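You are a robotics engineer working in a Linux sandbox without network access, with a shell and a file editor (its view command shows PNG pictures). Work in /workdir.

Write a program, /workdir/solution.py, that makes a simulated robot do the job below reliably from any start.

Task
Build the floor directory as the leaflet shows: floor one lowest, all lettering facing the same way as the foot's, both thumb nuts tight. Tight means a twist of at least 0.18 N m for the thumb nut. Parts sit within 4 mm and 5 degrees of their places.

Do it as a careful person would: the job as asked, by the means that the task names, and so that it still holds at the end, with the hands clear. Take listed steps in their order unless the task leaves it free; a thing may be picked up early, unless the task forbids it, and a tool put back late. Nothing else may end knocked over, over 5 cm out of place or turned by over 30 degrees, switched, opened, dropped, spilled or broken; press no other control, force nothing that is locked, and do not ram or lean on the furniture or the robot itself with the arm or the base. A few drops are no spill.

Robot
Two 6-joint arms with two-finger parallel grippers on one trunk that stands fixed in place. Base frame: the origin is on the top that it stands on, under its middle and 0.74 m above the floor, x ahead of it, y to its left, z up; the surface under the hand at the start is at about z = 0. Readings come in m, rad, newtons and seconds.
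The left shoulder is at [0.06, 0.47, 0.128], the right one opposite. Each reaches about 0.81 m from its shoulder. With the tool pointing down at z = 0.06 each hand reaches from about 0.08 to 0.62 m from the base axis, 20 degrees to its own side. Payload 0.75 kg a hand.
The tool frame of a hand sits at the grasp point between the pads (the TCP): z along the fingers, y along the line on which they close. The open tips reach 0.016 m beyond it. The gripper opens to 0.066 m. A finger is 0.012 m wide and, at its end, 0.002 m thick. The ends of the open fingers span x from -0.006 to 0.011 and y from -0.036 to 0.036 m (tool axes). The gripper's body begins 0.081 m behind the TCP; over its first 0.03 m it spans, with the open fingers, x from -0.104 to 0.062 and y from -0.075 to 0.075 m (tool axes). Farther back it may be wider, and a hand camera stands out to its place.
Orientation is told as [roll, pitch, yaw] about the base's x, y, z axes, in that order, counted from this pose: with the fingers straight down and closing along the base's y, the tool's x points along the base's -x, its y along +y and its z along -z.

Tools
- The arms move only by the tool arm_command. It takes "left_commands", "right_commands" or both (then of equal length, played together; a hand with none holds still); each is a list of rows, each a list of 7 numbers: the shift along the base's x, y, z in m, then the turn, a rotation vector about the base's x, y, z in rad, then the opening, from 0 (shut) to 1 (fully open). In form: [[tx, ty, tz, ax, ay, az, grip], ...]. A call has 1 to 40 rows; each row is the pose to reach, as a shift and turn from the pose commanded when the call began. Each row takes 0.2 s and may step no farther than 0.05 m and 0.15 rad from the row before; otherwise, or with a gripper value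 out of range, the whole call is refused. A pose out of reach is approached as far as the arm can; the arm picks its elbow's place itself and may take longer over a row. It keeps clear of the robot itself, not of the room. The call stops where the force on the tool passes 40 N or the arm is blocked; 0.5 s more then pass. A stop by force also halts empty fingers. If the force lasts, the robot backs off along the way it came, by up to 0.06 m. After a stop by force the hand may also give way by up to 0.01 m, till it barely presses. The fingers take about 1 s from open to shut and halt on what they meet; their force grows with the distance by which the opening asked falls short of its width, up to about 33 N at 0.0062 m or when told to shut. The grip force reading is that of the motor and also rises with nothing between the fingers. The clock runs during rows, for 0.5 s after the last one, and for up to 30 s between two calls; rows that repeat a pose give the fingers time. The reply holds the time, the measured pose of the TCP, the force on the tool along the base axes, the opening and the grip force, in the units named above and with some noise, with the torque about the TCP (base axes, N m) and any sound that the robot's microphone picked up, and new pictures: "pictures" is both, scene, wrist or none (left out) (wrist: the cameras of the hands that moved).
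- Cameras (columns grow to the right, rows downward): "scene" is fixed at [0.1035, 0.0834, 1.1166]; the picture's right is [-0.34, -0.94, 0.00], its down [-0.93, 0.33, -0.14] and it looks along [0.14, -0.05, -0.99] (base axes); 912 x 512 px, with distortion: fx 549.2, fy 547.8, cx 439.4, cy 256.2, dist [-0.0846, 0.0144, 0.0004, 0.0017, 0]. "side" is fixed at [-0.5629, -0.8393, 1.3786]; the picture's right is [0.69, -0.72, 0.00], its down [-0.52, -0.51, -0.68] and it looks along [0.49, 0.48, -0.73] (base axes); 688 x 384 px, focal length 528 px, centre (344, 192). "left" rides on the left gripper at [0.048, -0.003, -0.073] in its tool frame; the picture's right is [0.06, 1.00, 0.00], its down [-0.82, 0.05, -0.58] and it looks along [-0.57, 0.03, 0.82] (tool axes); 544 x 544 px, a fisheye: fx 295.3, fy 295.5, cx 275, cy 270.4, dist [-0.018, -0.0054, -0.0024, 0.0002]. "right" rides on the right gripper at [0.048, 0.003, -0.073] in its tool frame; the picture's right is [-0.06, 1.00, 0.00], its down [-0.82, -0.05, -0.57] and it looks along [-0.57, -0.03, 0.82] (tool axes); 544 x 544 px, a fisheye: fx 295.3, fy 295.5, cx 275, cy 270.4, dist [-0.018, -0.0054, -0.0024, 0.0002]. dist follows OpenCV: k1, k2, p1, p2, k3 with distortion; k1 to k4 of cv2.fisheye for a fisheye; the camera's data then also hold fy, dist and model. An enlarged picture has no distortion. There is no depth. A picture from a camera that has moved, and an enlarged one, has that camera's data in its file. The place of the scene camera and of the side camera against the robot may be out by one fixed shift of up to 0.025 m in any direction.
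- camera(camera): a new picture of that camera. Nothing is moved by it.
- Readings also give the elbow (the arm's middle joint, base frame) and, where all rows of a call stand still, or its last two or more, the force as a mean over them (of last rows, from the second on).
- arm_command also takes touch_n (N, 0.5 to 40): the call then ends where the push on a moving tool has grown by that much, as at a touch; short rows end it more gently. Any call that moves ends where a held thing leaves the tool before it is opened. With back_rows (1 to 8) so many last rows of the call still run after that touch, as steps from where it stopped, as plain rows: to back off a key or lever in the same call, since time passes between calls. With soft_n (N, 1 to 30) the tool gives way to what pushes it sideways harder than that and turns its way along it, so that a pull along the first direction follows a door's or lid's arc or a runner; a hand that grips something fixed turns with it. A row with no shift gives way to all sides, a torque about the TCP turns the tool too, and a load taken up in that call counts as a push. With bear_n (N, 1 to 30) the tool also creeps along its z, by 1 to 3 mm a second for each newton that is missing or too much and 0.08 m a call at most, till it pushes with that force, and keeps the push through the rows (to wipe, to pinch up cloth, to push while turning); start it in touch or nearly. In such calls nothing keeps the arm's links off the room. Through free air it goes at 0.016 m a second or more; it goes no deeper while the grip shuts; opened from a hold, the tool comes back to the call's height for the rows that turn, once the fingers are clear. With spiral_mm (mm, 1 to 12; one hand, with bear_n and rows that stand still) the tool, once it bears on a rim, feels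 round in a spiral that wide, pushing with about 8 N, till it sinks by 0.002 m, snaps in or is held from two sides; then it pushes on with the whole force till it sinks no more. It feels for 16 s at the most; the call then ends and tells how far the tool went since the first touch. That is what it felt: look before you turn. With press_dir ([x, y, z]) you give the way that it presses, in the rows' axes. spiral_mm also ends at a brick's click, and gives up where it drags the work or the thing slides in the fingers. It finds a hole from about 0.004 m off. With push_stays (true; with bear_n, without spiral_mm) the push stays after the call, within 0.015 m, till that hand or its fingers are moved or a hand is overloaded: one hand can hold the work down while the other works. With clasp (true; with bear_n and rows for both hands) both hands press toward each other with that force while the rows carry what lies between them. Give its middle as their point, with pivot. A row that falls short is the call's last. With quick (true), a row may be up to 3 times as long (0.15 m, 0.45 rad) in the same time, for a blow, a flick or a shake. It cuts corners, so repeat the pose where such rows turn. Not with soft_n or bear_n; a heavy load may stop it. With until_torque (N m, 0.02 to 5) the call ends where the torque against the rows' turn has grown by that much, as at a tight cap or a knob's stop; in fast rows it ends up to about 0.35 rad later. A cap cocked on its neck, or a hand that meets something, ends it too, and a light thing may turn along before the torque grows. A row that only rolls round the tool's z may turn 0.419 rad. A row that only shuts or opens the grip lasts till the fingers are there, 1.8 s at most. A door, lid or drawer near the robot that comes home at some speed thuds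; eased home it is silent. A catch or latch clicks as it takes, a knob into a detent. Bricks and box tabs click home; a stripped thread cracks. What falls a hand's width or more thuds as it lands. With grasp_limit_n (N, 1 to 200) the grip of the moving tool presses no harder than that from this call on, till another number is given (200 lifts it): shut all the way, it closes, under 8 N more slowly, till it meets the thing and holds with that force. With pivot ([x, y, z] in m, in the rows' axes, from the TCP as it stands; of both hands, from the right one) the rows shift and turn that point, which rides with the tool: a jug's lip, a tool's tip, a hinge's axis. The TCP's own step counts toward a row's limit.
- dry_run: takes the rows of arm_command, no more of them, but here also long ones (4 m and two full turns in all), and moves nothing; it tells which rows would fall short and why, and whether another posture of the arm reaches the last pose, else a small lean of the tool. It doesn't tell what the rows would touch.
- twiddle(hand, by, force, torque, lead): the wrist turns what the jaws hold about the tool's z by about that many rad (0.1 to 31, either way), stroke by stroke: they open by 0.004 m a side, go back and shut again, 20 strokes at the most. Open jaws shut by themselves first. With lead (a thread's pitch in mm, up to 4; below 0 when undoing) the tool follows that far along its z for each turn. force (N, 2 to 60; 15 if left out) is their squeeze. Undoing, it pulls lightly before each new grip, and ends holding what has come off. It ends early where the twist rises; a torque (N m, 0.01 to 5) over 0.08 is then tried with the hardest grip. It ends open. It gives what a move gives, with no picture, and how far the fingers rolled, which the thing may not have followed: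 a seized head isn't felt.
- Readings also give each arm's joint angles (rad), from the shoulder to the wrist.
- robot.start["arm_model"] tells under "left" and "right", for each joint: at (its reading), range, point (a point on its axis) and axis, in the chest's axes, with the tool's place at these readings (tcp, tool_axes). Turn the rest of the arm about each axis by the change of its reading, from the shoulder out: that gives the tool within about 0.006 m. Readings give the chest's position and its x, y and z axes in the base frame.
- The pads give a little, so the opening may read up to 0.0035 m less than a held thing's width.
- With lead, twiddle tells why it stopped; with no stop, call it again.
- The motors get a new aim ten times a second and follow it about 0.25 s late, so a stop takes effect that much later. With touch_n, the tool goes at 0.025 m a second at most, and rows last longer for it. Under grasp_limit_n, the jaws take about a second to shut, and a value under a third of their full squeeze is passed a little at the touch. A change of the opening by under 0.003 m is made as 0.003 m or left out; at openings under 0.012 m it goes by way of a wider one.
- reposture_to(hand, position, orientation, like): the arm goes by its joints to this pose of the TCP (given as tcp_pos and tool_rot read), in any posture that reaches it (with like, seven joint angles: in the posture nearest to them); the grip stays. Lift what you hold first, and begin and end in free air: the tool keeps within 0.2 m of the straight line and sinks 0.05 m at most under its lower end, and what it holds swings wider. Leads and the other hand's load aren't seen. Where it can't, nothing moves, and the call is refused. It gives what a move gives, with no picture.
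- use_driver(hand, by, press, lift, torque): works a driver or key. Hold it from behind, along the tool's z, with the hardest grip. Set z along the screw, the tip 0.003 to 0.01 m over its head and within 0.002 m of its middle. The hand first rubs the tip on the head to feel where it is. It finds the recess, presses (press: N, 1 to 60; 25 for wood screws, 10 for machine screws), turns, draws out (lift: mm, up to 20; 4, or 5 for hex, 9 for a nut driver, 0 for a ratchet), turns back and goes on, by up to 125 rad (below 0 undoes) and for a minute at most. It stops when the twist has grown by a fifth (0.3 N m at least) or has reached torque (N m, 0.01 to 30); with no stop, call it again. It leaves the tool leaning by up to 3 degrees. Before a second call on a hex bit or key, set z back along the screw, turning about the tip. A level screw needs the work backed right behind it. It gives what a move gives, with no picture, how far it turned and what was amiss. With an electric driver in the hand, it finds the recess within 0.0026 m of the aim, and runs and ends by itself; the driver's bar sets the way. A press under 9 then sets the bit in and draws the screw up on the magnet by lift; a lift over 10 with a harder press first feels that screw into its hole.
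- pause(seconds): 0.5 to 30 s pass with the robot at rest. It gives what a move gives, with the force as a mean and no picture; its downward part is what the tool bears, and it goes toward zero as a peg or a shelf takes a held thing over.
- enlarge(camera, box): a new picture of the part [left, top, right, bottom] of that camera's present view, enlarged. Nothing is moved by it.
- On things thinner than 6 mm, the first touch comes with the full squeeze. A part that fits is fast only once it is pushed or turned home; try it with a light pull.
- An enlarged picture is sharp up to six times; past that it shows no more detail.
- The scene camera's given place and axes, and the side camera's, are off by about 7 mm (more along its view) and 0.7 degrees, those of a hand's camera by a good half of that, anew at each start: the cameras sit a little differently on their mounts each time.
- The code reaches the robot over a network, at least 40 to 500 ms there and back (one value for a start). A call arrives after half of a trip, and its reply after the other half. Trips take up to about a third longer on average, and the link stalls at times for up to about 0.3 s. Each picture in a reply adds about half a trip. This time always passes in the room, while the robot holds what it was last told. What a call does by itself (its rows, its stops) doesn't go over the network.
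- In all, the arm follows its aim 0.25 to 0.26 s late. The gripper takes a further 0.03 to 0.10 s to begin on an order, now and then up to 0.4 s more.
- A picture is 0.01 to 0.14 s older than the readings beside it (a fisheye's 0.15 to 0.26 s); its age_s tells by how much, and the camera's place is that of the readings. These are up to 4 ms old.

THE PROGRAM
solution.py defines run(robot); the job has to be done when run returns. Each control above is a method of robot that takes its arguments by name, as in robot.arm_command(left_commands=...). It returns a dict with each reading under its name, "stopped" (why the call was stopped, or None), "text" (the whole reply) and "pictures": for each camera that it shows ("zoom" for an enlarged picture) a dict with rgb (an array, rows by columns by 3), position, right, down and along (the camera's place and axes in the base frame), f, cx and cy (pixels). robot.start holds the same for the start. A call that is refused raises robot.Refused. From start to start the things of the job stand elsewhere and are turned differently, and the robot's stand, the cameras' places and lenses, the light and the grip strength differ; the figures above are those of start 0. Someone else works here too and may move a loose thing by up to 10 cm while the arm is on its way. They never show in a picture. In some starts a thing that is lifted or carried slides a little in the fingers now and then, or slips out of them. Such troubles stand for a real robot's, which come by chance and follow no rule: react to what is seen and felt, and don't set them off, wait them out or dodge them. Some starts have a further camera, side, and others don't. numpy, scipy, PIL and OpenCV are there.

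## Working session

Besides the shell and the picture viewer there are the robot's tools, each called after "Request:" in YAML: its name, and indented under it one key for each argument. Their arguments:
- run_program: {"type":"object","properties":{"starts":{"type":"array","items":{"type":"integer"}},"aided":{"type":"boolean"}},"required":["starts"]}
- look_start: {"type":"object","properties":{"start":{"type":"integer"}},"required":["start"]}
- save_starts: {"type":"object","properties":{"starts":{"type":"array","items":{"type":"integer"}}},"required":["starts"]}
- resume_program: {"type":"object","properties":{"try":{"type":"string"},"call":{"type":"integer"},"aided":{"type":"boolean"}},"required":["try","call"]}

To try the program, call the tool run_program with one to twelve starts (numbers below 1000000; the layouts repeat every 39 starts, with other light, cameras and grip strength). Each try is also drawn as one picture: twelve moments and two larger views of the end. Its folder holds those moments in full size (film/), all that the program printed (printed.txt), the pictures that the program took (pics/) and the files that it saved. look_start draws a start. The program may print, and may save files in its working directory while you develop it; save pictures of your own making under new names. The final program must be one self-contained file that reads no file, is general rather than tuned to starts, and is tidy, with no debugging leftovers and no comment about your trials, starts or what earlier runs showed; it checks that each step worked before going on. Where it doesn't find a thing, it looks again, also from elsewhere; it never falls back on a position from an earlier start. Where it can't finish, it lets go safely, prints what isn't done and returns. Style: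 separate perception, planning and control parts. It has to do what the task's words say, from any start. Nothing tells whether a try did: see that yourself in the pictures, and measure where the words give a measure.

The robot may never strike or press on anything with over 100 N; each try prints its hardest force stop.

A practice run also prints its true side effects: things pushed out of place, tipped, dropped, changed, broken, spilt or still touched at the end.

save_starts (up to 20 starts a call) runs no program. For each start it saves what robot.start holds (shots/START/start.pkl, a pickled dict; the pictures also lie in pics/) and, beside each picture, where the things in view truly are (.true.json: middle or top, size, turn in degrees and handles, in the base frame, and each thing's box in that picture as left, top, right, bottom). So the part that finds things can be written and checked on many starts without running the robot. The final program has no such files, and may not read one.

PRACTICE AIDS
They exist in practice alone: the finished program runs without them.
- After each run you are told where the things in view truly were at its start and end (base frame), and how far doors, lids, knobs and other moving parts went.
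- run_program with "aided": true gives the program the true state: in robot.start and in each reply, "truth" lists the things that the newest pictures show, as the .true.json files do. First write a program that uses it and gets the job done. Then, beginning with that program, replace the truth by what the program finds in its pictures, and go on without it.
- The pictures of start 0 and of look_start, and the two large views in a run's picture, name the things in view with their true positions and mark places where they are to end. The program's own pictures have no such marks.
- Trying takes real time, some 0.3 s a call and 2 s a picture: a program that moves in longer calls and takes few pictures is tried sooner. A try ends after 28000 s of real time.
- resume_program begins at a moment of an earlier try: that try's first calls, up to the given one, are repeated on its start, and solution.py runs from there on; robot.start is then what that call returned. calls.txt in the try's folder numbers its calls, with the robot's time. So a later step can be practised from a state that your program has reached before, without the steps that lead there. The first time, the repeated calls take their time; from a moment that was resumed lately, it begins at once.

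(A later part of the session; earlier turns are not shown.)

View /workdir/v/a.png

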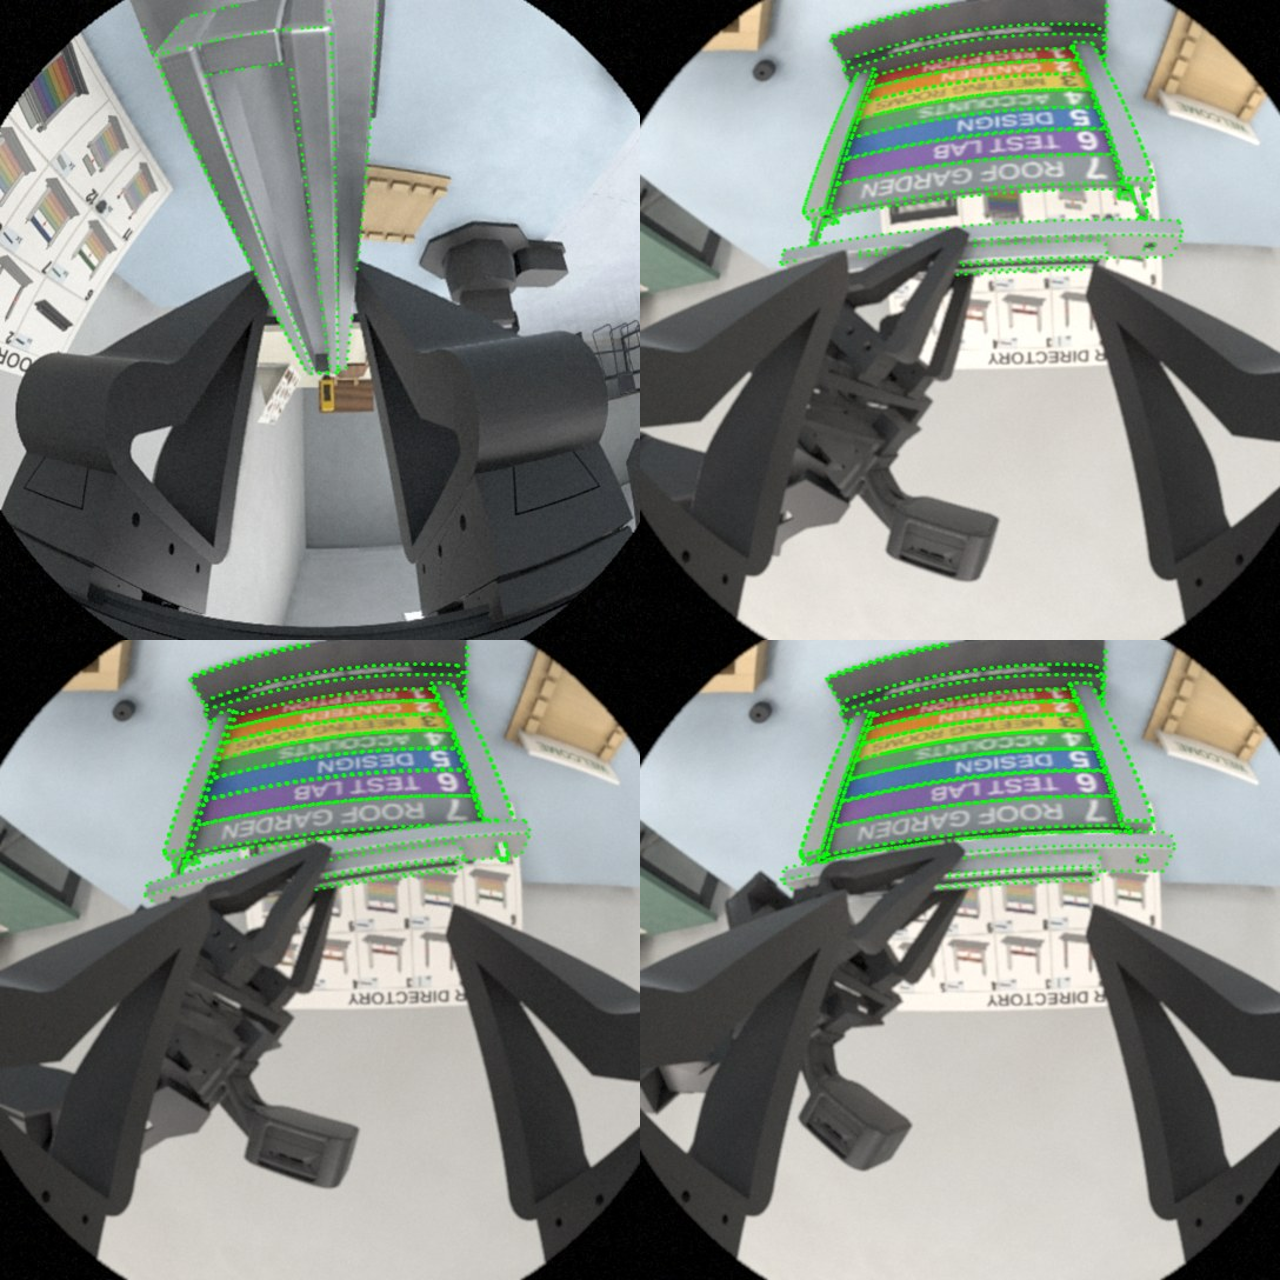

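```bash
cd /workdir; ls; wc -l src/*; ls runs/036_start208 | head -50
```

```text
__pycache__
b.sh
build.sh
dev
err.pkl
exp
layouts.pkl
mk.sh
mont.py
pics
runs
shots
solution.py
src
src_bak_022
src_bak_028
src_bak_032
src_bak_034
start0
v
   149 src/a_head.py
    52 src/b_arm.py
   252 src/c_fit.py
   161 src/d_parts.py
   134 src/e_search.py
   319 src/f_belief.py
   241 src/g_survey.py
   142 src/gh_hunt.py
   192 src/h_room.py
   293 src/i_grasp.py
   182 src/j_mate.py
   131 src/k_control.py
   347 src/l_crew.py
   329 src/m_fitter.py
   170 src/n_job.py
  3094 total
calls.txt
ck_0016_22.1.pkl
ck_0025_54.1.pkl
ck_0042_92.8.pkl
ck_0052_111.0.pkl
ck_0075_148.0.pkl
ck_0084_161.5.pkl
ck_0123_226.8.pkl
ck_0132_242.1.pkl
ck_0159_293.7.pkl
ck_0168_308.8.pkl
ck_0199_358.5.pkl
ck_0209_374.5.pkl
ck_0235_415.2.pkl
ck_0244_430.2.pkl
ck_0273_475.9.pkl
ck_0282_492.3.pkl
ck_0307_530.8.pkl
ck_0317_549.6.pkl
ck_0350_599.3.pkl
ck_0359_613.4.pkl
ck_0386_652.4.pkl
ck_0433_752.9.pkl
ck_0463_816.8.pkl
ck_0488_869.1.pkl
ck_0513_909.5.pkl
ck_0538_959.5.pkl
ck_0670_1152.4.pkl
ck_0679_1168.4.pkl
ck_0800_1366.0.pkl
ck_0809_1382.8.pkl
ck_0830_1419.2.pkl
ck_0838_1447.0.pkl
film
film.png
h_0394.png
h_0396.png
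h_0398.png
h_0401.png
h_0404.png
h_0406.png
h_0409.png
h_0412.png
h_0414.png
h_0417.png
h_0420.png
h_0422.png
h_0425.png
h_0441.png
h_0443.png
```

```bash
cd /workdir; cat src/g_survey.py src/gh_hunt.py
```

```text
# ======================================================================================================
# Perception: finding and telling apart the things of the job
# ======================================================================================================

ON_TABLE = spread((40, 40, 0.4), (0.1, 0.1, 10))
SOUGHT = {"foot": (FOOT, dark), "rack": (FULL_RACK, wooden), "holder": (FULL_HOLDER, wooden), "rail": (RAIL, None),
          "first nut": (NUT, dark), "second nut": (NUT, dark)}
BOARD_COLOURS = {"red": (0.06, -0.86, -1.03), "orange": (0.31, -0.28, -0.95), "yellow": (0.27, 0.0, -1.0),
                 "green": (-0.63, -0.25, -0.8), "blue": (-0.66, -0.48, -0.13), "purple": (-0.33, -0.74, -0.27),
                 "grey": (-0.2, -0.27, -0.32), "plate": (0.38, 0.27, 0.17)}
QUARTERS = [flat_pose(0, 0, quarter * np.pi / 2) for quarter in range(4)]


def colour_gap(colours, name):
    """How far colours are from a board's; brightness counts half."""
    off = colours - BOARD_COLOURS[name]
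    return np.linalg.norm(off - 0.5 * off.mean(-1, keepdims=True), axis=-1)


class Survey:
    """Finds the things on the table, and finds them again when they are not where they were."""

    def __init__(self, world, eyes):
        self.world, self.eyes, self.card = world, eyes, CardSearch()
        self.anchored, self.votes = set(), {}

    def missing(self):
        return [name for name in SOUGHT if not self.world.thing(name)]

    def study(self, view):
        """Check the known things in a picture and search it for the missing ones.
        A camera's pictures count once it has seen the foot, which can't be taken for anything else."""
        for name in SOUGHT:
            if self.world.thing(name):
                found = self.confirm(view, self.world.thing(name))
            else:
                found = self.discover(view, name)
            if name == "foot":
                if not found and view.camera not in self.anchored:
                    return
                self.anchored.add(view.camera)
                self.place_leaflet(view)

    def confirm(self, view, thing):
        found = self.eyes.sight(view, thing, loaded=True)
        self.votes[thing.name] += {True: 1, None: 0, False: -1}[found]
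        twin = any(t is not thing and t.shape is thing.shape and norm(t.pose[:2, 3] - thing.pose[:2, 3]) < 0.02
                   for t in self.world.things)
        if twin or self.votes[thing.name] <= 0:
            self.world.things = [other for other in self.world.things if not other.rides_on(thing)]
        return found

    def discover(self, view, name):
        shape, tint = SOUGHT[name]
        poses = self.seek(view, shape, tint)
        if not poses:
            return False
        pose = poses[0] if np.sin(yaw_of(poses[0])) < 0 else poses[0] @ flat_pose(0, 0, np.pi)
        if name == "rack":
            options = [pose @ shift(y=0.03 * step) for step in (-1, 0, 1)]
            (mismatch, order), pose = min(((self.board_order(view, option), option) for option in options), key=lambda o: o[0])
            if mismatch > 0.35:
                return False
        thing = self.world.add(name, RACK if name == "rack" else shape, None, pose, ON_TABLE)
        if name == "rack":
            for board, y in zip(order, RACK_SLOTS):
                self.world.add(board, PLATE if board == "plate" else SLAT, thing, shift(0, y, RACK_FLOOR),
                               spread((1.5, 0.7, 0.2), (2, 0.1, 0.4)))
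        self.votes[name] = 1
        return self.eyes.sight(view, thing, loaded=True, doubt=self.nearby(view))

    def place_leaflet(self, view):
        if view.camera in HANDS:
            self.card.add(view, self.world.cameras[view.camera].pose)
        if self.card.best() is not None:
            leaflet = self.world.thing("leaflet") or self.world.add("leaflet", LEAFLET, None, np.eye(4), np.zeros(6))
            leaflet.local = self.card.best()

    def nearby(self, view):
        """How far a shape may truly lie from the spot at which it matched a view from above."""
        return spread(4, 1.5) if view.camera in self.anchored else spread((7, 7, 15), 3)

    def seek(self, view, shape, tint, rests=(np.eye(4),), skip=(), around=None, reach=0.14):
        """The poses in which a shape is seen resting on the table, the best first."""
        camera, hidden = self.world.cameras[view.camera].pose, self.world.screen(view.camera, skip)
        top = TopView(view, camera, hidden)
        allowed = top.shown & top.free
        for thing in self.world.standing():
            if thing not in skip:
                allowed &= footprint_gap(thing, top.grid) > 0.008
        if around is not None:
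            allowed &= np.linalg.norm(top.grid - around[:2], axis=-1) < reach
        doubt, found = np.diag(self.nearby(view) ** 2), []
        for pose in (pose for rest in rests for pose in top.candidates(shape, rest, tint, allowed, 4)):
            fit = Fit(view, shape, inverse(camera) @ pose, doubt, hidden, starts=12, spacing=3)
            whole = len(Fit.outline(view, shape, fit.pose, None, 3)[0])
            if fit.count > max(13, 0.6 * whole) and fit.match > 0.7 and view.shows(fit.pose[:3, 3], 25):
                found.append((fit.score * fit.match, pose))
        return [pose for _, pose in sorted(found, key=lambda item: -item[0])]

    def find_posts(self, view):
        """Find how each post leans in the holder; False if one isn't seen."""
        holder, socket = self.world.thing("holder"), shift(z=(HOLDER_TOP - HOLDER_FLOOR) / 2)
        holder.shape, posts = HOLDER, []
        for name, x in (("first post", -HOLDER_X), ("second post", HOLDER_X)):
            posts.append(self.world.thing(name) or self.world.add(name, POST, None, np.eye(4), np.zeros(6)))
            posts[-1].attach(holder, shift(x, 0, HOLDER_FLOOR), spread((0.7, 0.7, 0.3), (0.9, 0.9, 2)), socket)
        leans = [pivoted(np.eye(4), socket[:3, 3], (x * DEG, y * DEG, 0)) for x in (0, -4, 4) for y in (0, -4, 4)]
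        for post in posts:
            post.reframe(self.eyes.likeliest(view, post, [lean @ quarter for lean in leans for quarter in QUARTERS]))
        return all(self.eyes.sight(view, post, least=0.7) for post in posts)

    def notches(self, view, post, end):
        """How well a picture shows the groove's notch on each of the four sides of a post's end, at that height."""
        likeliest, hidden = self.eyes.likeliest(view, post, QUARTERS), self.world.screen(view.camera, [post])
        seen = self.eyes.fit(view, post, guess=likeliest).pose @ inverse(likeliest)
        doubt = adjoint(shift(z=end)) * spread(0.4, 0.4)
        fits = [Fit(view, POST_ENDS, seen @ quarter, doubt @ doubt.T, hidden, starts=4, spacing=2) for quarter in QUARTERS]
        return np.array([fit.score - 0.5 * fit.count for fit in fits])

    def orient(self, view, thing):
        """Settle by a close picture which way round a thing lies. True if that is not as it was believed."""
        turned = np.eye(4)
        if thing.shape is POST:
            ends = np.eye(4), frame(rot_x(np.pi), POST_LENGTH * EZ)
            turned = self.eyes.likeliest(view, thing, [end @ quarter for end in ends for quarter in QUARTERS])
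        elif thing.shape in LETTERING:
            turned = lettered_way(self.world, view, thing)
        thing.reframe(turned)
        self.eyes.sight(view, thing)
        return not np.allclose(turned, np.eye(4))

    def lose(self, thing, origin):
        """A dropped part is kept under the table's top, out of everything's way, until it is found."""
        thing.attach(None, shift(*origin[:2], -0.5), np.zeros(6))

    def astray(self):
        return [thing for thing in self.world.standing() if thing.pose[2, 3] < -0.1]

    def follow_moves(self, view):
        """Check the things on the table. A part that is gone counts as lost; the foot, the rack and the holder
        are followed, and those of them that are still missed are given."""
        things = [thing for thing in self.world.standing() if thing.shape is not LEAFLET and thing not in self.astray()]
        gone = [thing for thing in things if self.eyes.sight(view, thing, loaded=True) is False]
        for part in gone:
            if part.shape in LOOSE_PARTS:
                self.lose(part, part.pose[:3, 3])
        return [thing for thing in gone if thing.shape not in LOOSE_PARTS and not self.relocate(view, thing, 0.14)]

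    def relocate(self, view, thing, reach):
        """Search a picture for a support that was moved over the table with all that sits on it."""
        pose, was, riders = thing.pose, thing.attachment(), self.world.riders(thing)
        shape = self.world.loaded_shape(thing)
        for found in self.seek(view, shape, SOUGHT[thing.name][1], QUARTERS[::2], riders, pose[:3, 3], reach):
            if found[:3, 0] @ pose[:3, 0] > 0:
                thing.attach(None, found, ON_TABLE)
                if thing.shape is RACK:
                    thing.local = thing.local @ self.slots_off(view, thing)
                if self.eyes.sight(view, thing, loaded=True, doubt=self.nearby(view)):
                    return True
                thing.attach(*was)
        return False

    def slots_off(self, view, rack):
        """The shift of the rack, by whole slots, at which its boards' colours match best."""
        table, boards = self.table_colour(view), self.world.riders(rack)[1:]
        moves = [shift(y=0.03 * step) for step in (0, -1, 1, -2, 2, -3, 3)]
        if len(boards) < 3:
            return moves[0]
        mismatch = [[self.colour_off(view, table, board.name, rack.pose @ move @ board.local) for board in boards]
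                    for move in moves]
        return moves[int(np.argmin(np.minimum(mismatch, 0.5).mean(1) + 0.05 * (np.arange(len(moves)) > 0)))]

    def table_colour(self, view):
        return table_colour(view, self.world.cameras[view.camera].pose, self.world.screen(view.camera, ()))

    def colour_off(self, view, table, name, pose):
        """How far the colour along the top of a board at this pose is from that of the named board."""
        back, height = inverse(self.world.cameras[view.camera].pose), PLATE_HEIGHT if name == "plate" else SLAT_HEIGHT
        hidden, least = self.world.screen(view.camera, self.world.things), 9.0
        for across in (-0.003, 0, 0.003):
            seen = apply(back @ pose, along_x(np.linspace(-0.07, 0.07, 15), across, height))
            seen = seen[view.shows(seen) & ~hidden(seen)]
            if len(seen) > 4:
                least = min(least, float(colour_gap(np.median(view.colours(seen), 0) - table, name)))
        return least

    def board_order(self, view, rack):
        """Which board stands in which slot of a rack at this pose, and the worst mismatch of a colour."""
        table, names = self.table_colour(view), list(BOARD_COLOURS)
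        costs = np.array([[self.colour_off(view, table, name, rack @ shift(0, y, RACK_FLOOR)) for name in names]
                          for y in RACK_SLOTS])
        slots, numbers = linear_sum_assignment(costs ** 2)
        return costs[slots, numbers].max(), [names[number] for number in numbers]


def middle_of(shape):
    return shape.blocks[0][0][:3, 3]


def footprint_gap(thing, spots):
    """How far spots on the table lie outside the rectangle that a thing covers."""
    corners = np.vstack([apply(thing.pose @ pose, half * BOX_CORNERS) for pose, half in thing.shape.blocks])[:, :2]
    axes = rot_z(yaw_of(thing.pose))[:2, :2]
    low, high, spots = (corners @ axes).min(0), (corners @ axes).max(0), np.asarray(spots)[..., :2] @ axes
    return np.linalg.norm(np.maximum(np.maximum(low - spots, spots - high), 0), axis=-1)


# The lettered face of a thing: its y, its height, and patches (x from, x to, z from, z to, in mm); the last is bare.
LETTERING = {SLAT: (-THICKNESS / 2, SLAT_HEIGHT, [(-87, -76, 9, 20), (-60, -25, 9, 18), (-71, -66, 10, 20)]),
             PLATE: (-THICKNESS / 2, PLATE_HEIGHT, [(-55, -20, 29, 34), (-55, -20, 11, 16)]),
             FOOT: (-0.02, None, [(-60, 60, 18, 26), (90, 120, 18, 26)])}


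def lettered_way(world, view, thing):
    """The turn of a thing's frame that agrees with the lettering in a picture, or with a bare face."""
    _, height, patches = LETTERING[thing.shape]
    turns = QUARTERS[::2]
    turns += [turned @ frame(rot_y(np.pi), height * EZ) for turned in turns if height]
    inks = np.array([[ink(world, view, thing, turned, patch) for patch in patches] for turned in turns])
    for turned, values in zip(turns, inks):
        if values[:-1].min() > np.maximum(0.08, 2.2 * values[-1]):
            return turned
    return turns[int(inks[::2].max() < 0.06)]


def ink(world, view, thing, turned, patch):
    """The contrast of fine strokes in a patch of the lettered face, were the thing turned so; nan if it is not seen."""
    x, z = np.meshgrid(np.arange(patch[0] - 3, patch[1] + 3, 0.5) * MM, np.arange(*patch[2:]) * MM)
    pose = inverse(world.cameras[view.camera].pose) @ thing.pose @ turned
    seen = apply(pose, np.dstack([x, np.full(x.shape, LETTERING[thing.shape][0]), z]))
    points = seen.reshape(-1, 3)[::7]
    clear = view.shows(points) & ~world.screen(view.camera, [thing])(points)
    coarse = np.linalg.norm(points, axis=1).mean() > 0.0011 * view.focal[0]
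    if coarse or clear.mean() < 0.9 or pose[:3, 1] @ unit(points.mean(0)) < 0.45:
        return np.nan
    colours = view.colours(seen)
    strokes = cv2.blur(colours, (3, 1)) - cv2.blur(colours, (13, 1))
    return np.linalg.norm(strokes[:, 6:-6], axis=-1).mean()


# ======================================================================================================
# Perception: finding a fallen part
# ======================================================================================================

HUES = {name: -np.diff(BOARD_COLOURS[name]) for name in FLOOR_COLOURS[:-1]}
HUES.update(table=(0, 0), wood=(0.27, 0.3), pale=(0.1, 0.08))
SHADES = {FOOT: ["dark"], NUT: ["dark"], POST: ["pale", "dark"], RAIL: ["pale", "dark"], RACK: ["wood"], HOLDER: ["wood"],
          LEAFLET: list(HUES) + ["dark"]}


def shade_of(colours):
    """The names of colours, which are counted from the table's."""
    gaps = np.linalg.norm(-np.diff(colours)[..., None, :] - list(HUES.values()), axis=-1)
    names = np.array(list(HUES))[gaps.argmin(-1)]
    return np.where(dark(colours) & np.isin(names, ("table", "pale")), "dark", names)


def shades_on(thing):
    return SHADES.get(thing.shape, [thing.name] if thing.name in HUES else ["pale", "dark"])


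def long_axis(shape):
    return EZ if shape in (POST, NUT) else EX


def spine(shape):
    """Where, counted from its middle, points lie on a part's long axis."""
    return np.linspace(-0.95, 0.95, 15) * (shape.blocks[0][1] @ long_axis(shape))


def shows_its_colour(world, view, thing):
    """False if a picture shows another colour where a board should be."""
    camera, shape = world.cameras[view.camera].pose, thing.shape
    seen = apply(inverse(camera) @ thing.pose, middle_of(shape) + np.outer(spine(shape), EX))
    seen = seen[view.shows(seen) & ~world.screen(view.camera, [thing])(seen)]
    if shape not in BOARDS or len(seen) < 4:
        return True
    table = table_colour(view, camera, world.screen(view.camera, ()))
    return shade_of(np.median(view.colours(seen), 0) - table) in shades_on(thing) + ["table"] * (thing.name not in HUES)


class Hunt:
    """Searches several pictures at once for a part that has fallen, however it has come to lie: for its long
    axis by the colours that no known thing accounts for, and for its roll by its edges."""

    def __init__(self, world, thing, origin):
        self.world, self.thing, self.shape, self.origin = world, thing, thing.shape, origin
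        self.clues, self.close_ups, self.dismissed, self.random = [], [], [], np.random.default_rng(0)

    def add(self, view):
        """Note a picture's clues, drawn on the table: 1 well within the part's colour, -1 on the bare table, else 0."""
        world, camera = self.world, self.world.cameras[view.camera].pose
        top = TopView(view, camera, world.screen(view.camera, [self.thing]))
        shades, like = shade_of(view.colours(top.seen(0.0)) - top.table), np.zeros(top.SIZE, np.uint8)
        for shade in shades_on(self.thing):
            unlike = [thing for thing in world.things if thing is self.thing or shade not in shades_on(thing)]
            clear = top.in_sight(world.screen(view.camera, unlike)) & top.free
            like |= cv2.erode(clear.astype(np.uint8), np.ones((5, 5))) & (shades == shade)
        like = cv2.medianBlur(like, 3)
        inside, outside = (cv2.distanceTransform(mask, cv2.DIST_L2, 3) for mask in (like, 1 - like))
        clues = np.maximum(np.interp(inside - outside, (-5, 0, 3.5, 9), (-1, 0, 1, 1.2)), -np.maximum(top.bare, 0))
        self.clues.append((camera[:3, 3], np.float32(clues), top.grid[inside > 1.5]))

    def add_close_up(self, view):
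        self.close_ups.append((view, self.world.cameras[view.camera].pose, self.world.screen(view.camera, [self.thing])))

    def scores(self, middles, ways):
        """Clues count for an axis, the less the more it points at the camera. Against it count lying far from
        where the part fell, high up, in other things, or with an end in the air."""
        steps = spine(self.shape)
        points = middles[:, None] + steps[:, None] * ways[:, None]
        sunk = self.world.sunk(points[:, ::2], self.thing) + self.shape.blocks[0][1].min()
        afloat = np.maximum(-0.01 - sunk.reshape(-1, 2, 4).max(2), 0).sum(1)
        far = np.maximum(np.linalg.norm((middles - self.origin)[:, :2], axis=1) - 0.15, 0)
        scores = -middles[:, 2] - 60 * np.maximum(sunk, 0).mean(1) - 10 * afloat - far
        for eye, clues, _ in self.clues:
            spots = eye[:2] + (points - eye)[..., :2] * eye[2] / np.maximum(eye[2] - points[..., 2:], 1e-3)
            cells = np.float32((spots - TopView.CORNER) / TopView.CELL)
            weight = np.minimum(np.linalg.norm(spots[:, -1] - spots[:, 0], axis=1) / (1.6 * steps[-1]), 1)
            scores += weight * cv2.remap(clues, cells[..., 1], cells[..., 0], cv2.INTER_LINEAR).mean(1)
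        for middle in self.dismissed:
            scores[np.linalg.norm(middles - middle, axis=1) < 0.02] = 0
        return scores

    def likeliest_axis(self):
        """The part's middle and the way of its long axis, bred from random guesses; None if nothing is like it."""
        random, steps, count = self.random, spine(self.shape), 32000
        rays = np.vstack([np.c_[spots, np.zeros(len(spots)), np.tile(eye, (len(spots), 1))] for eye, _, spots in self.clues])
        if not len(rays):
            return None
        spots, eyes = np.hsplit(random.choice(rays, count), 2)
        ways = random.normal(size=(count, 3))
        ways[:, 2] *= random.choice((0, 0.1, 0.5), count)
        ways /= np.linalg.norm(ways, axis=1, keepdims=True)
        heights = random.uniform(size=(count, 1)) * random.choice((0.02, 0.06, 0.26), (count, 1))
        middles = spots + (eyes - spots) * heights / eyes[:, 2:] + ways * random.choice(steps, (count, 1))
        for step in np.geomspace(0.01, 0.0007, 14):
            scores = self.scores(middles, ways)
            best = np.argsort(-scores)[:300]
            axis, score = (middles[best[0]], ways[best[0]]), scores[best[0]]
            shake = step * random.normal(size=(2, 6000, 3)) * (np.arange(6000) % 20 > 0)[:, None]
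            middles, ways = np.repeat(middles[best], 20, 0) + shake[0], np.repeat(ways[best], 20, 0) + shake[1] / steps[-1]
            ways /= np.linalg.norm(ways, axis=1, keepdims=True)
        return axis if score > 0.5 else None

    def poses(self, middle, way):
        """The poses that the part may have on an axis."""
        angles = np.arange(12) * np.pi / 6
        level = np.c_[way, unit(np.cross(EZ, way + 1e-9)), unit(np.cross(way, np.cross(EZ, way + 1e-9)))]
        if self.shape is NUT:
            turns = [np.eye(3), rot_x(np.pi)] + [rot_z(angle) @ rot_y(np.pi / 2) for angle in angles]
        elif self.shape is POST:
            turns = [level @ rot_x(angle) @ rot_y(end * np.pi / 2) for angle in angles for end in (-1, 1)]
        else:
            turns = [level @ rot_x(angle) for angle in angles[:6 if self.shape in BOARDS else 12]]
        return [frame(rotation, middle) @ shift(*-middle_of(self.shape)) for rotation in turns]

    def fits_from(self, pose):
        """Fit the edges in the last two close pictures, to and fro."""
        axis, fits = long_axis(self.shape), []
        root = adjoint(shift(*middle_of(self.shape))) * spread(5 + 4 * axis, 12 if self.shape is NUT else 2 + 10 * axis)
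        doubt = root @ root.T
        for view, camera, hidden in (self.close_ups[-2:] * 3)[:3]:
            fits.append(Fit(view, self.shape, inverse(camera) @ pose, doubt, hidden, starts=12))
            pose, doubt = camera @ fits[-1].pose, fits[-1].root @ fits[-1].cov @ fits[-1].root.T + np.diag(spread(1.2, 0.5) ** 2)
        return fits[1:], pose

    def merit(self, fits, pose):
        block, half = self.shape.blocks[0]
        sunk = self.world.sunk(apply(pose @ block, half * BOX_CORNERS), self.thing).max()
        return sum(fit.score - 0.4 * fit.count for fit in fits) * (1 - 20 * np.clip(sunk - 0.002, 0, 0.02))

    def best_pose(self, axis):
        """The part's pose on an axis; None if the close pictures don't bear one out."""
        fits, pose = max(map(self.fits_from, self.poses(*axis)), key=lambda item: self.merit(*item))
        matches = np.sort([fit.match for fit in fits]) + 0.1 * (self.shape is NUT)
        if min(fit.count for fit in fits) > 25 and (matches > (0.7, 0.8)).all():
            return pose
        self.dismissed.append(axis[0])
        return None
```

```bash
cd /workdir; cat src/e_search.py src/n_job.py; ls runs/036_start208/o_00[0-4]* runs/036_start213/o_00[0-4]*; cat dev/mo.py
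```

```text
# ======================================================================================================
# Perception: searching the table
# ======================================================================================================

def dark(colours):
    return colours.mean(-1) < -0.5


def wooden(colours):
    return colours[..., 0] - colours[..., 2] > 0.25


def plain(colours):
    return (np.abs(colours[..., 0] - colours[..., 2]) < 0.11) & (np.abs(colours.mean(-1) + 0.1) < 0.4)


class TopView:
    """A picture redrawn as seen from straight above, in which shapes that rest on the table are sought.
    Colours are logarithms, counted from the table's."""

    CELL, CORNER, SIZE = 0.0025, np.array([-0.08, -0.66]), (340, 528)

    def __init__(self, view, camera, hidden):
        self.view, self.back, self.levels = view, inverse(camera), {}
        self.grid = self.CORNER + self.CELL * np.stack(np.indices(self.SIZE), -1)
        self.shown, self.table = self.in_sight(hidden), table_colour(view, camera, hidden)
        self.bare = self.tinted(plain, 0.0)
        self.free = (np.abs(self.grid - (0.33, 0)) < (0.33, 0.545)).all(-1)
        for centre, radius in [((0, 0), 0.06)] + [(SHOULDER[hand][:2], 0.115) for hand in HANDS]:
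            self.free &= np.linalg.norm(self.grid - centre, axis=-1) > radius

    def in_sight(self, hidden):
        seen = self.seen(0.0)[::2, ::2]
        shown = self.view.shows(seen) & (np.abs(self.grid[::2, ::2, 0] - 0.33) < 0.4)
        shown[shown] = ~hidden(seen[shown])
        return np.kron(shown, np.ones((2, 2), bool))

    def tinted(self, tint, height):
        """1 where the colour is of this tint, -1 where it is not, 0 where nothing is seen."""
        return np.where(tint(self.view.colours(self.seen(height)) - self.table), 1, -1).astype(np.float32) * self.shown

    def seen(self, height):
        return apply(self.back, np.dstack([self.grid, np.full(self.SIZE, height)]))

    def edges(self, height):
        """Edge strength (0 to 1) times cosine and sine of twice, and of four times, the edge's direction."""
        level = round(height / 0.004)
        if level not in self.levels:
            image = self.view.colours(self.seen(level * 0.004))
            across_y, across_x = cv2.Sobel(image, -1, 1, 0) / 8, cv2.Sobel(image, -1, 0, 1) / 8
            parts = [(across_y ** 2 - across_x ** 2).sum(-1), -2 * (across_x * across_y).sum(-1)]
            twice = (cv2.GaussianBlur(parts[0], (0, 0), 0.9) + 1j * cv2.GaussianBlur(parts[1], (0, 0), 0.9)) * self.shown
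            size = np.abs(twice) + 1e-12
            strength = np.sqrt(size) / (np.sqrt(size) + 0.03)
            maps = [strength * (twice / size) ** n / n for n in (1, 2)]
            self.levels[level] = np.array([part for m in maps for part in (m.real, m.imag)], np.float32)
        return self.levels[level]

    def candidates(self, shape, rest, tint, allowed, count):
        """The likeliest poses, within the mask allowed, of a shape that rests on the table as rest says.
        Its edges show, it has the tint, and the table round it is bare."""
        eye = apply(inverse(rest), (0, 0, 5.0))
        points, directions, _ = shape.edges_from(eye)
        keep = ~shape.hides(eye, points)
        points, directions = apply(rest, points[keep]), directions[keep] @ rest[:3, :3].T
        level = np.flatnonzero((np.abs(directions[:, 2]) < 0.1) & (points[:, 2] < 0.06))
        half = np.abs(points[level, :2]).max(0)
        chosen = level[np.linspace(0, len(level) - 1, 48).astype(int)]
        points, headings = points[chosen], np.arctan2(directions[chosen, 1], directions[chosen, 0])
        rim = np.array([(u, v) for u in np.linspace(-1, 1, 5) for v in np.linspace(-1, 1, 5) if max(abs(u), abs(v)) == 1])
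        regions = [(self.bare, rim * (half + 0.012))]
        if tint:
            regions.append((self.tinted(tint, points[:, 2].mean()), rim * half * np.resize((0.7, 0.5), (16, 1))))
        best, best_yaw = np.zeros(self.SIZE, np.float32), np.zeros(self.SIZE)
        for yaw in np.arange(0, (np.pi if norm(half) > 0.03 else 0.01), 0.007 / norm(half)):
            total, spin = np.zeros(self.SIZE, np.float32), rot_z(yaw)[:2, :2].T
            for point, angle in zip(points, headings + yaw):
                weights = np.float32([np.cos(2 * angle), np.sin(2 * angle), np.cos(4 * angle), np.sin(4 * angle)])
                total += self.fetched(np.tensordot(weights, self.edges(point[2]), 1), point[:2] @ spin)
            for image, spots in regions:
                share = sum(self.fetched(image, spot) for spot in spots @ spin)
                total += np.where(share > 2, share, -100)
            better = total > best
            best[better], best_yaw[better] = total[better], yaw
        best[~allowed] = 0
        poses, floor = [], 0.6 * best.max()
        while len(poses) < count and best.max() > floor:
            cell = np.unravel_index(best.argmax(), self.SIZE)
            poses.append(flat_pose(*self.grid[cell], best_yaw[cell]) @ rest)
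            best[np.linalg.norm(self.grid - self.grid[cell], axis=-1) < 0.012] = 0
        return poses

    def fetched(self, image, offset):
        return np.roll(image, -np.round(offset / self.CELL).astype(int), (0, 1))


def table_colour(view, camera, hidden):
    spots = np.array([(x, y, 0) for x in np.arange(0.05, 0.6, 0.02) for y in np.arange(-0.5, 0.5, 0.02)])
    seen = apply(inverse(camera), spots)
    seen = seen[view.shows(seen) & ~hidden(seen)]
    if not len(seen):
        return np.median(view.logs, (0, 1))
    colours = view.colours(seen)
    bluer = colours[:, 2] - colours[:, 0]
    return np.median(colours[bluer >= np.percentile(bluer, 45)], 0)


class CardSearch:
    """Gathers evidence for the leaflet's pose: along its outline, paper is lighter and warmer than the rest."""

    def __init__(self):
        ranges = np.arange(0.4, 0.8, 0.01), np.arange(-0.3, 0.3, 0.01), np.arange(-120, -59, 3) * DEG
        self.places = np.array(np.meshgrid(*ranges), np.float32).reshape(3, -1).T
        self.votes = np.zeros(len(self.places))

    def add(self, view, camera):
        points, directions, _ = LEAFLET.edges_from(np.zeros(3))
        inward = np.cross(np.cross(EX, unit(CARD_RIDGE + CARD_DEPTH * EY)), directions[20::64])
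        paper = cv2.morphologyEx(view.logs @ np.float32([1.3, 0.4, -0.7]), cv2.MORPH_CLOSE, np.ones((25, 25)))
        paper[view.logs.mean(-1) < np.percentile(view.logs.mean(-1), 80) - 0.8] = np.nan
        x, y, yaw = self.places.T
        for point, way in zip(points[20::64], inward):
            tones = []
            for u, v, z in (point + 0.008 * way, point - 0.008 * way):
                spots = np.c_[x + u * np.cos(yaw) - v * np.sin(yaw), y + u * np.sin(yaw) + v * np.cos(yaw), z + 0 * x]
                seen = apply(inverse(camera), spots).reshape(-1, 21, 3)
                tones.append(np.where(view.shows(seen), view.sample(paper, view.project(seen)), np.nan).ravel())
            self.votes += np.nan_to_num(np.clip((tones[0] - tones[1]) / 0.12, -1, 1) - 0.3)

    def best(self):
        good = self.votes >= self.votes.max() - 1.5
        return flat_pose(*self.places[good].mean(0)) if self.votes.max() > 5 else None


# ======================================================================================================
# The job
# ======================================================================================================

# Views of the table for the left hand, mirrored for the right: point, bearing, elevation and distance.
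SURVEY_VIEWS = [((0.31, 0.03), -52, 63, 0.42), ((0.30, 0.27), -29, 69, 0.40), ((0.42, 0.30), -10, 60, 0.42),
                ((0.14, 0.14), -75, 65, 0.40), ((0.42, 0.05), -35, 55, 0.45), ((0.25, 0.42), 20, 80, 0.42)]


PARTS = ("first post", "second post") + FLOOR_COLOURS + ("rail", "first nut", "second nut", "plate")


class Job:
    TRIES = 8

    def __init__(self, robot):
        self.crew, self.troubles = Crew(robot), (Trouble, robot.Refused, np.linalg.LinAlgError)
        self.world, self.recovery = self.crew.world, Recovery(self.crew)
        self.done, self.doubted, self.rounds = [], None, 0

    def steps(self):
        steps = [("cameras", self.find_cameras), ("survey", self.survey), ("inspection", self.inspect)]
        return steps + [(name, functools.partial(self.fit, name)) for name in PARTS] + [("last look", self.last_look)]

    def work(self):
        for name, step in self.steps():
            if name not in self.done:
                self.persist(step)
                self.done.append(name)

    def persist(self, step):
        """Do a step; after a trouble, clear up and do it again."""
        for tries_left in reversed(range(self.TRIES)):
            try:
                if self.doubted is not None:
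                    self.recovery.clear_up(self.doubted, self.landings)
                    self.doubted = None
                return step()
            except self.troubles as error:
                self.doubted = (self.doubted or []) + ([error.thing] if isinstance(error, Lost) else [])
                if not tries_left:
                    raise

    def find_cameras(self):
        crew = self.crew
        for hand, arm in crew.arms.items():
            arm.regain_aim()
            arm.follow([np.minimum(arm.limb.joints + (0, -0.25, 0, 0, 0.25, 0), POSTURE_HIGH), posture(hand, parking_pose(hand))])
            for opening in (0.02, OPENING):
                arm.grip(opening)
                arm.send([arm.aim] * 2)
                crew.eyes.sight_fingers(crew.eyes.picture(hand))

    def survey(self):
        crew, aside = self.crew, 0.04 * np.sin(2.0 * self.rounds * np.array([1, 2, 0]))
        self.rounds += 1
        for first in range(0, len(SURVEY_VIEWS), 2):
            for hand, side in zip(HANDS, (1, -1)):
                for (x, y), bearing, elevation, distance in SURVEY_VIEWS[first:first + 2]:
                    tool = viewing_pose(hand, aside + (x, side * y, 0), side * bearing * DEG, elevation * DEG, distance)
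                    with contextlib.suppress(NoWay):
                        crew.go(hand, tool, ask=False)
                    crew.survey.study(crew.eyes.picture(hand))
            crew.survey.study(crew.eyes.picture("scene"))
            if not crew.survey.missing():
                return
        raise Trouble("not found: " + ", ".join(crew.survey.missing()))

    def inspect(self):
        """Close looks at the lettering and at the posts' grooves."""
        crew, world = self.crew, self.world
        for name, steepness, distance in (("foot", 0.9, 0.28), ("rack", 1.4, 0.3), ("holder", 2.0, 0.2)):
            thing = world.thing(name)
            tops = apply(thing.pose, (0, 0, HOLDER_FLOOR + STUD_TIP) + BOX_CORNERS * (0.055, 0.018, 0))
            points = (tops if name == "holder" else corners_of(thing)) + 0.001 * EZ
            hands = HANDS[::-1 if thing.pose[1, 3] < (-0.05 if name == "foot" else 0) else 1]
            hand = next((h for h in hands if crew.watch(h, points, distance, looking(thing.pose[:3, 1] - steepness * EZ))), None)
            view = crew.eyes.picture(hand or "scene", corners_of(thing))
            if not crew.eyes.sight(view, thing, loaded=True):
                raise Lost(thing)
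            if name != "holder":
                for part in world.riders(thing):
                    crew.survey.orient(view, part)
            elif not crew.survey.find_posts(crew.eyes.picture(view.camera, points)):
                raise Lost(thing)
        for post in world.riders(world.thing("holder"))[1:]:
            crew.find_groove(post)

    def mating(self, thing):
        """A part's mating and the fitter for it."""
        world, built = self.world, self.world.riders(self.world.thing("foot"))
        sides = [side for side in (-1, 1) if not any(
            other.shape is thing.shape and other is not thing and other.local[0, 3] * side > 0 for other in built)]
        if thing.shape is NUT and thing in built:
            return NutMating(world, thing, [int(np.sign(thing.local[0, 3]))]), NutTightener
        if thing.shape is SLAT:
            return SlatMating(world, thing, FLOOR_COLOURS.index(thing.name)), SlatFitter
        if thing.shape is POST:
            return PostMating(world, thing, sides), PostFitter
        if thing.shape is NUT:
            return NutMating(world, thing, sides), NutFitter
        return (RailMating(world, thing), RailFitter) if thing.shape is RAIL else (PlateMating(world, thing), PlateFitter)

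    def landings(self, thing):
        """The places on the foot into which the part at hand may have fallen."""
        if thing.name != next((name for name in PARTS if name not in self.done), None) or "inspection" not in self.done:
            return []
        mating, fitter = self.mating(thing)
        places = {round(place[0, 3], 2): place for place in map(mating.entered, mating.variants)}
        return [(mating.foot, place, fitter.PLAY) for place in places.values()]

    def misplaced(self, part):
        """Whether a part on the foot lies farther from its seat than the task allows."""
        mating, middle = self.mating(part)[0], middle_of(part.shape)
        gaps = [norm(apply(part.local, middle) - apply(mating.seat(variant), middle)) for variant in mating.variants]
        return min(gaps) > 0.004 or lean_of(part.local) > 5 * DEG

    def fit(self, name):
        thing, crew = self.world.thing(name), self.crew
        if thing in crew.survey.astray():
            raise Lost(thing)
        if (thing.parent is not self.world.thing("foot") or thing.shape is NUT and thing not in crew.tight
                or thing.shape is PLATE and self.misplaced(thing)):
            mating, fitter = self.mating(thing)
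            fitter(crew, mating).work()

    def last_look(self):
        """Check the whole directory. The plate stands loose, and is set again if it has tipped. The posts have
        play in their sockets and tight nuts hold them at any lean, so the frame may need setting upright."""
        rail, plate = self.world.thing("rail"), self.world.thing("plate")
        self.fit("plate")
        amiss = self.look_over()
        for _ in range(3):
            if abs(rail.local[1, 3]) > 0.0019:
                self.crew.centre(self.mating(rail)[0])
                amiss = self.look_over()
        if plate in amiss:
            raise Lost(plate)
        if amiss:
            raise Trouble("not seen in place: " + ", ".join(part.name for part in amiss))

    def look_over(self):
        """Look at the directory from both sides; gives the parts that are not in place."""
        crew, foot = self.crew, self.world.thing("foot")
        parts, looks = self.world.riders(foot)[1:], []
        points = np.vstack([corners_of(part) for part in parts]) + 0.001 * EZ
        self.recovery.park()
        foot.loosen(spread((1.5, 1.5, 0), (0, 0, 0.4)))
        self.world.belief.loosen_together(parts, adjoint(foot.pose @ shift(z=0.02)) @ spread(0, (0.7, 0, 0)))
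        for hand, side in zip(HANDS, (1, -1)):
            if crew.watch(hand, points, 0.33, looking(foot.pose[:3, 1] - (0, side, 0.4))):
                looks.append(crew.look(hand, [foot] + parts)[1:])
                crew.park(hand)
        return [part for part, *found in zip(parts, *looks) if self.misplaced(part) or False in found and True not in found]

    def give_up(self):
        """Leave the hands empty and clear of the work."""
        for hand in HANDS * 2:
            with contextlib.suppress(*self.troubles):
                self.recovery.put_away(hand)


def run(robot):
    job = Job(robot)
    try:
        job.work()
        print("The floor directory is built, and both thumb nuts are tight.")
    except Exception as error:
        print(f"Stopped: {error}. Not done: " + ", ".join(name for name, _ in job.steps() if name not in job.done))
        job.give_up()
runs/036_start208/o_0018.jpg
runs/036_start208/o_0020.jpg
runs/036_start208/o_0022.jpg
runs/036_start208/o_0024.jpg
runs/036_start208/o_0025.jpg
runs/036_start208/o_0027.jpg
runs/036_start208/o_0029.jpg
runs/036_start208/o_0031.jpg
runs/036_start208/o_0032.jpg
runs/036_start208/o_0034.jpg
runs/036_start208/o_0037.jpg
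runs/036_start208/o_0039.jpg
runs/036_start208/o_0042.jpg
runs/036_start208/o_0045.jpg
runs/036_start208/o_0047.jpg
runs/036_start213/o_0018.jpg
runs/036_start213/o_0020.jpg
runs/036_start213/o_0022.jpg
runs/036_start213/o_0024.jpg
runs/036_start213/o_0025.jpg
runs/036_start213/o_0027.jpg
runs/036_start213/o_0029.jpg
runs/036_start213/o_0031.jpg
runs/036_start213/o_0032.jpg
runs/036_start213/o_0034.jpg
runs/036_start213/o_0036.jpg
runs/036_start213/o_0038.jpg
runs/036_start213/o_0041.jpg
runs/036_start213/o_0043.jpg
runs/036_start213/o_0045.jpg
import sys
from PIL import Image
r=sys.argv[1]; N=[int(a) for a in sys.argv[2:]]; c=3 if len(N)>4 else 2; s=500 if c==3 else 640
W=Image.new('RGB',(c*s,-(-len(N)//c)*s))
for k,n in enumerate(N): W.paste(Image.open(f'/workdir/runs/{r}/o_{n:04d}.jpg').resize((s,s)),((k%c)*s,(k//c)*s))
W.save('/workdir/v/a.png')
```

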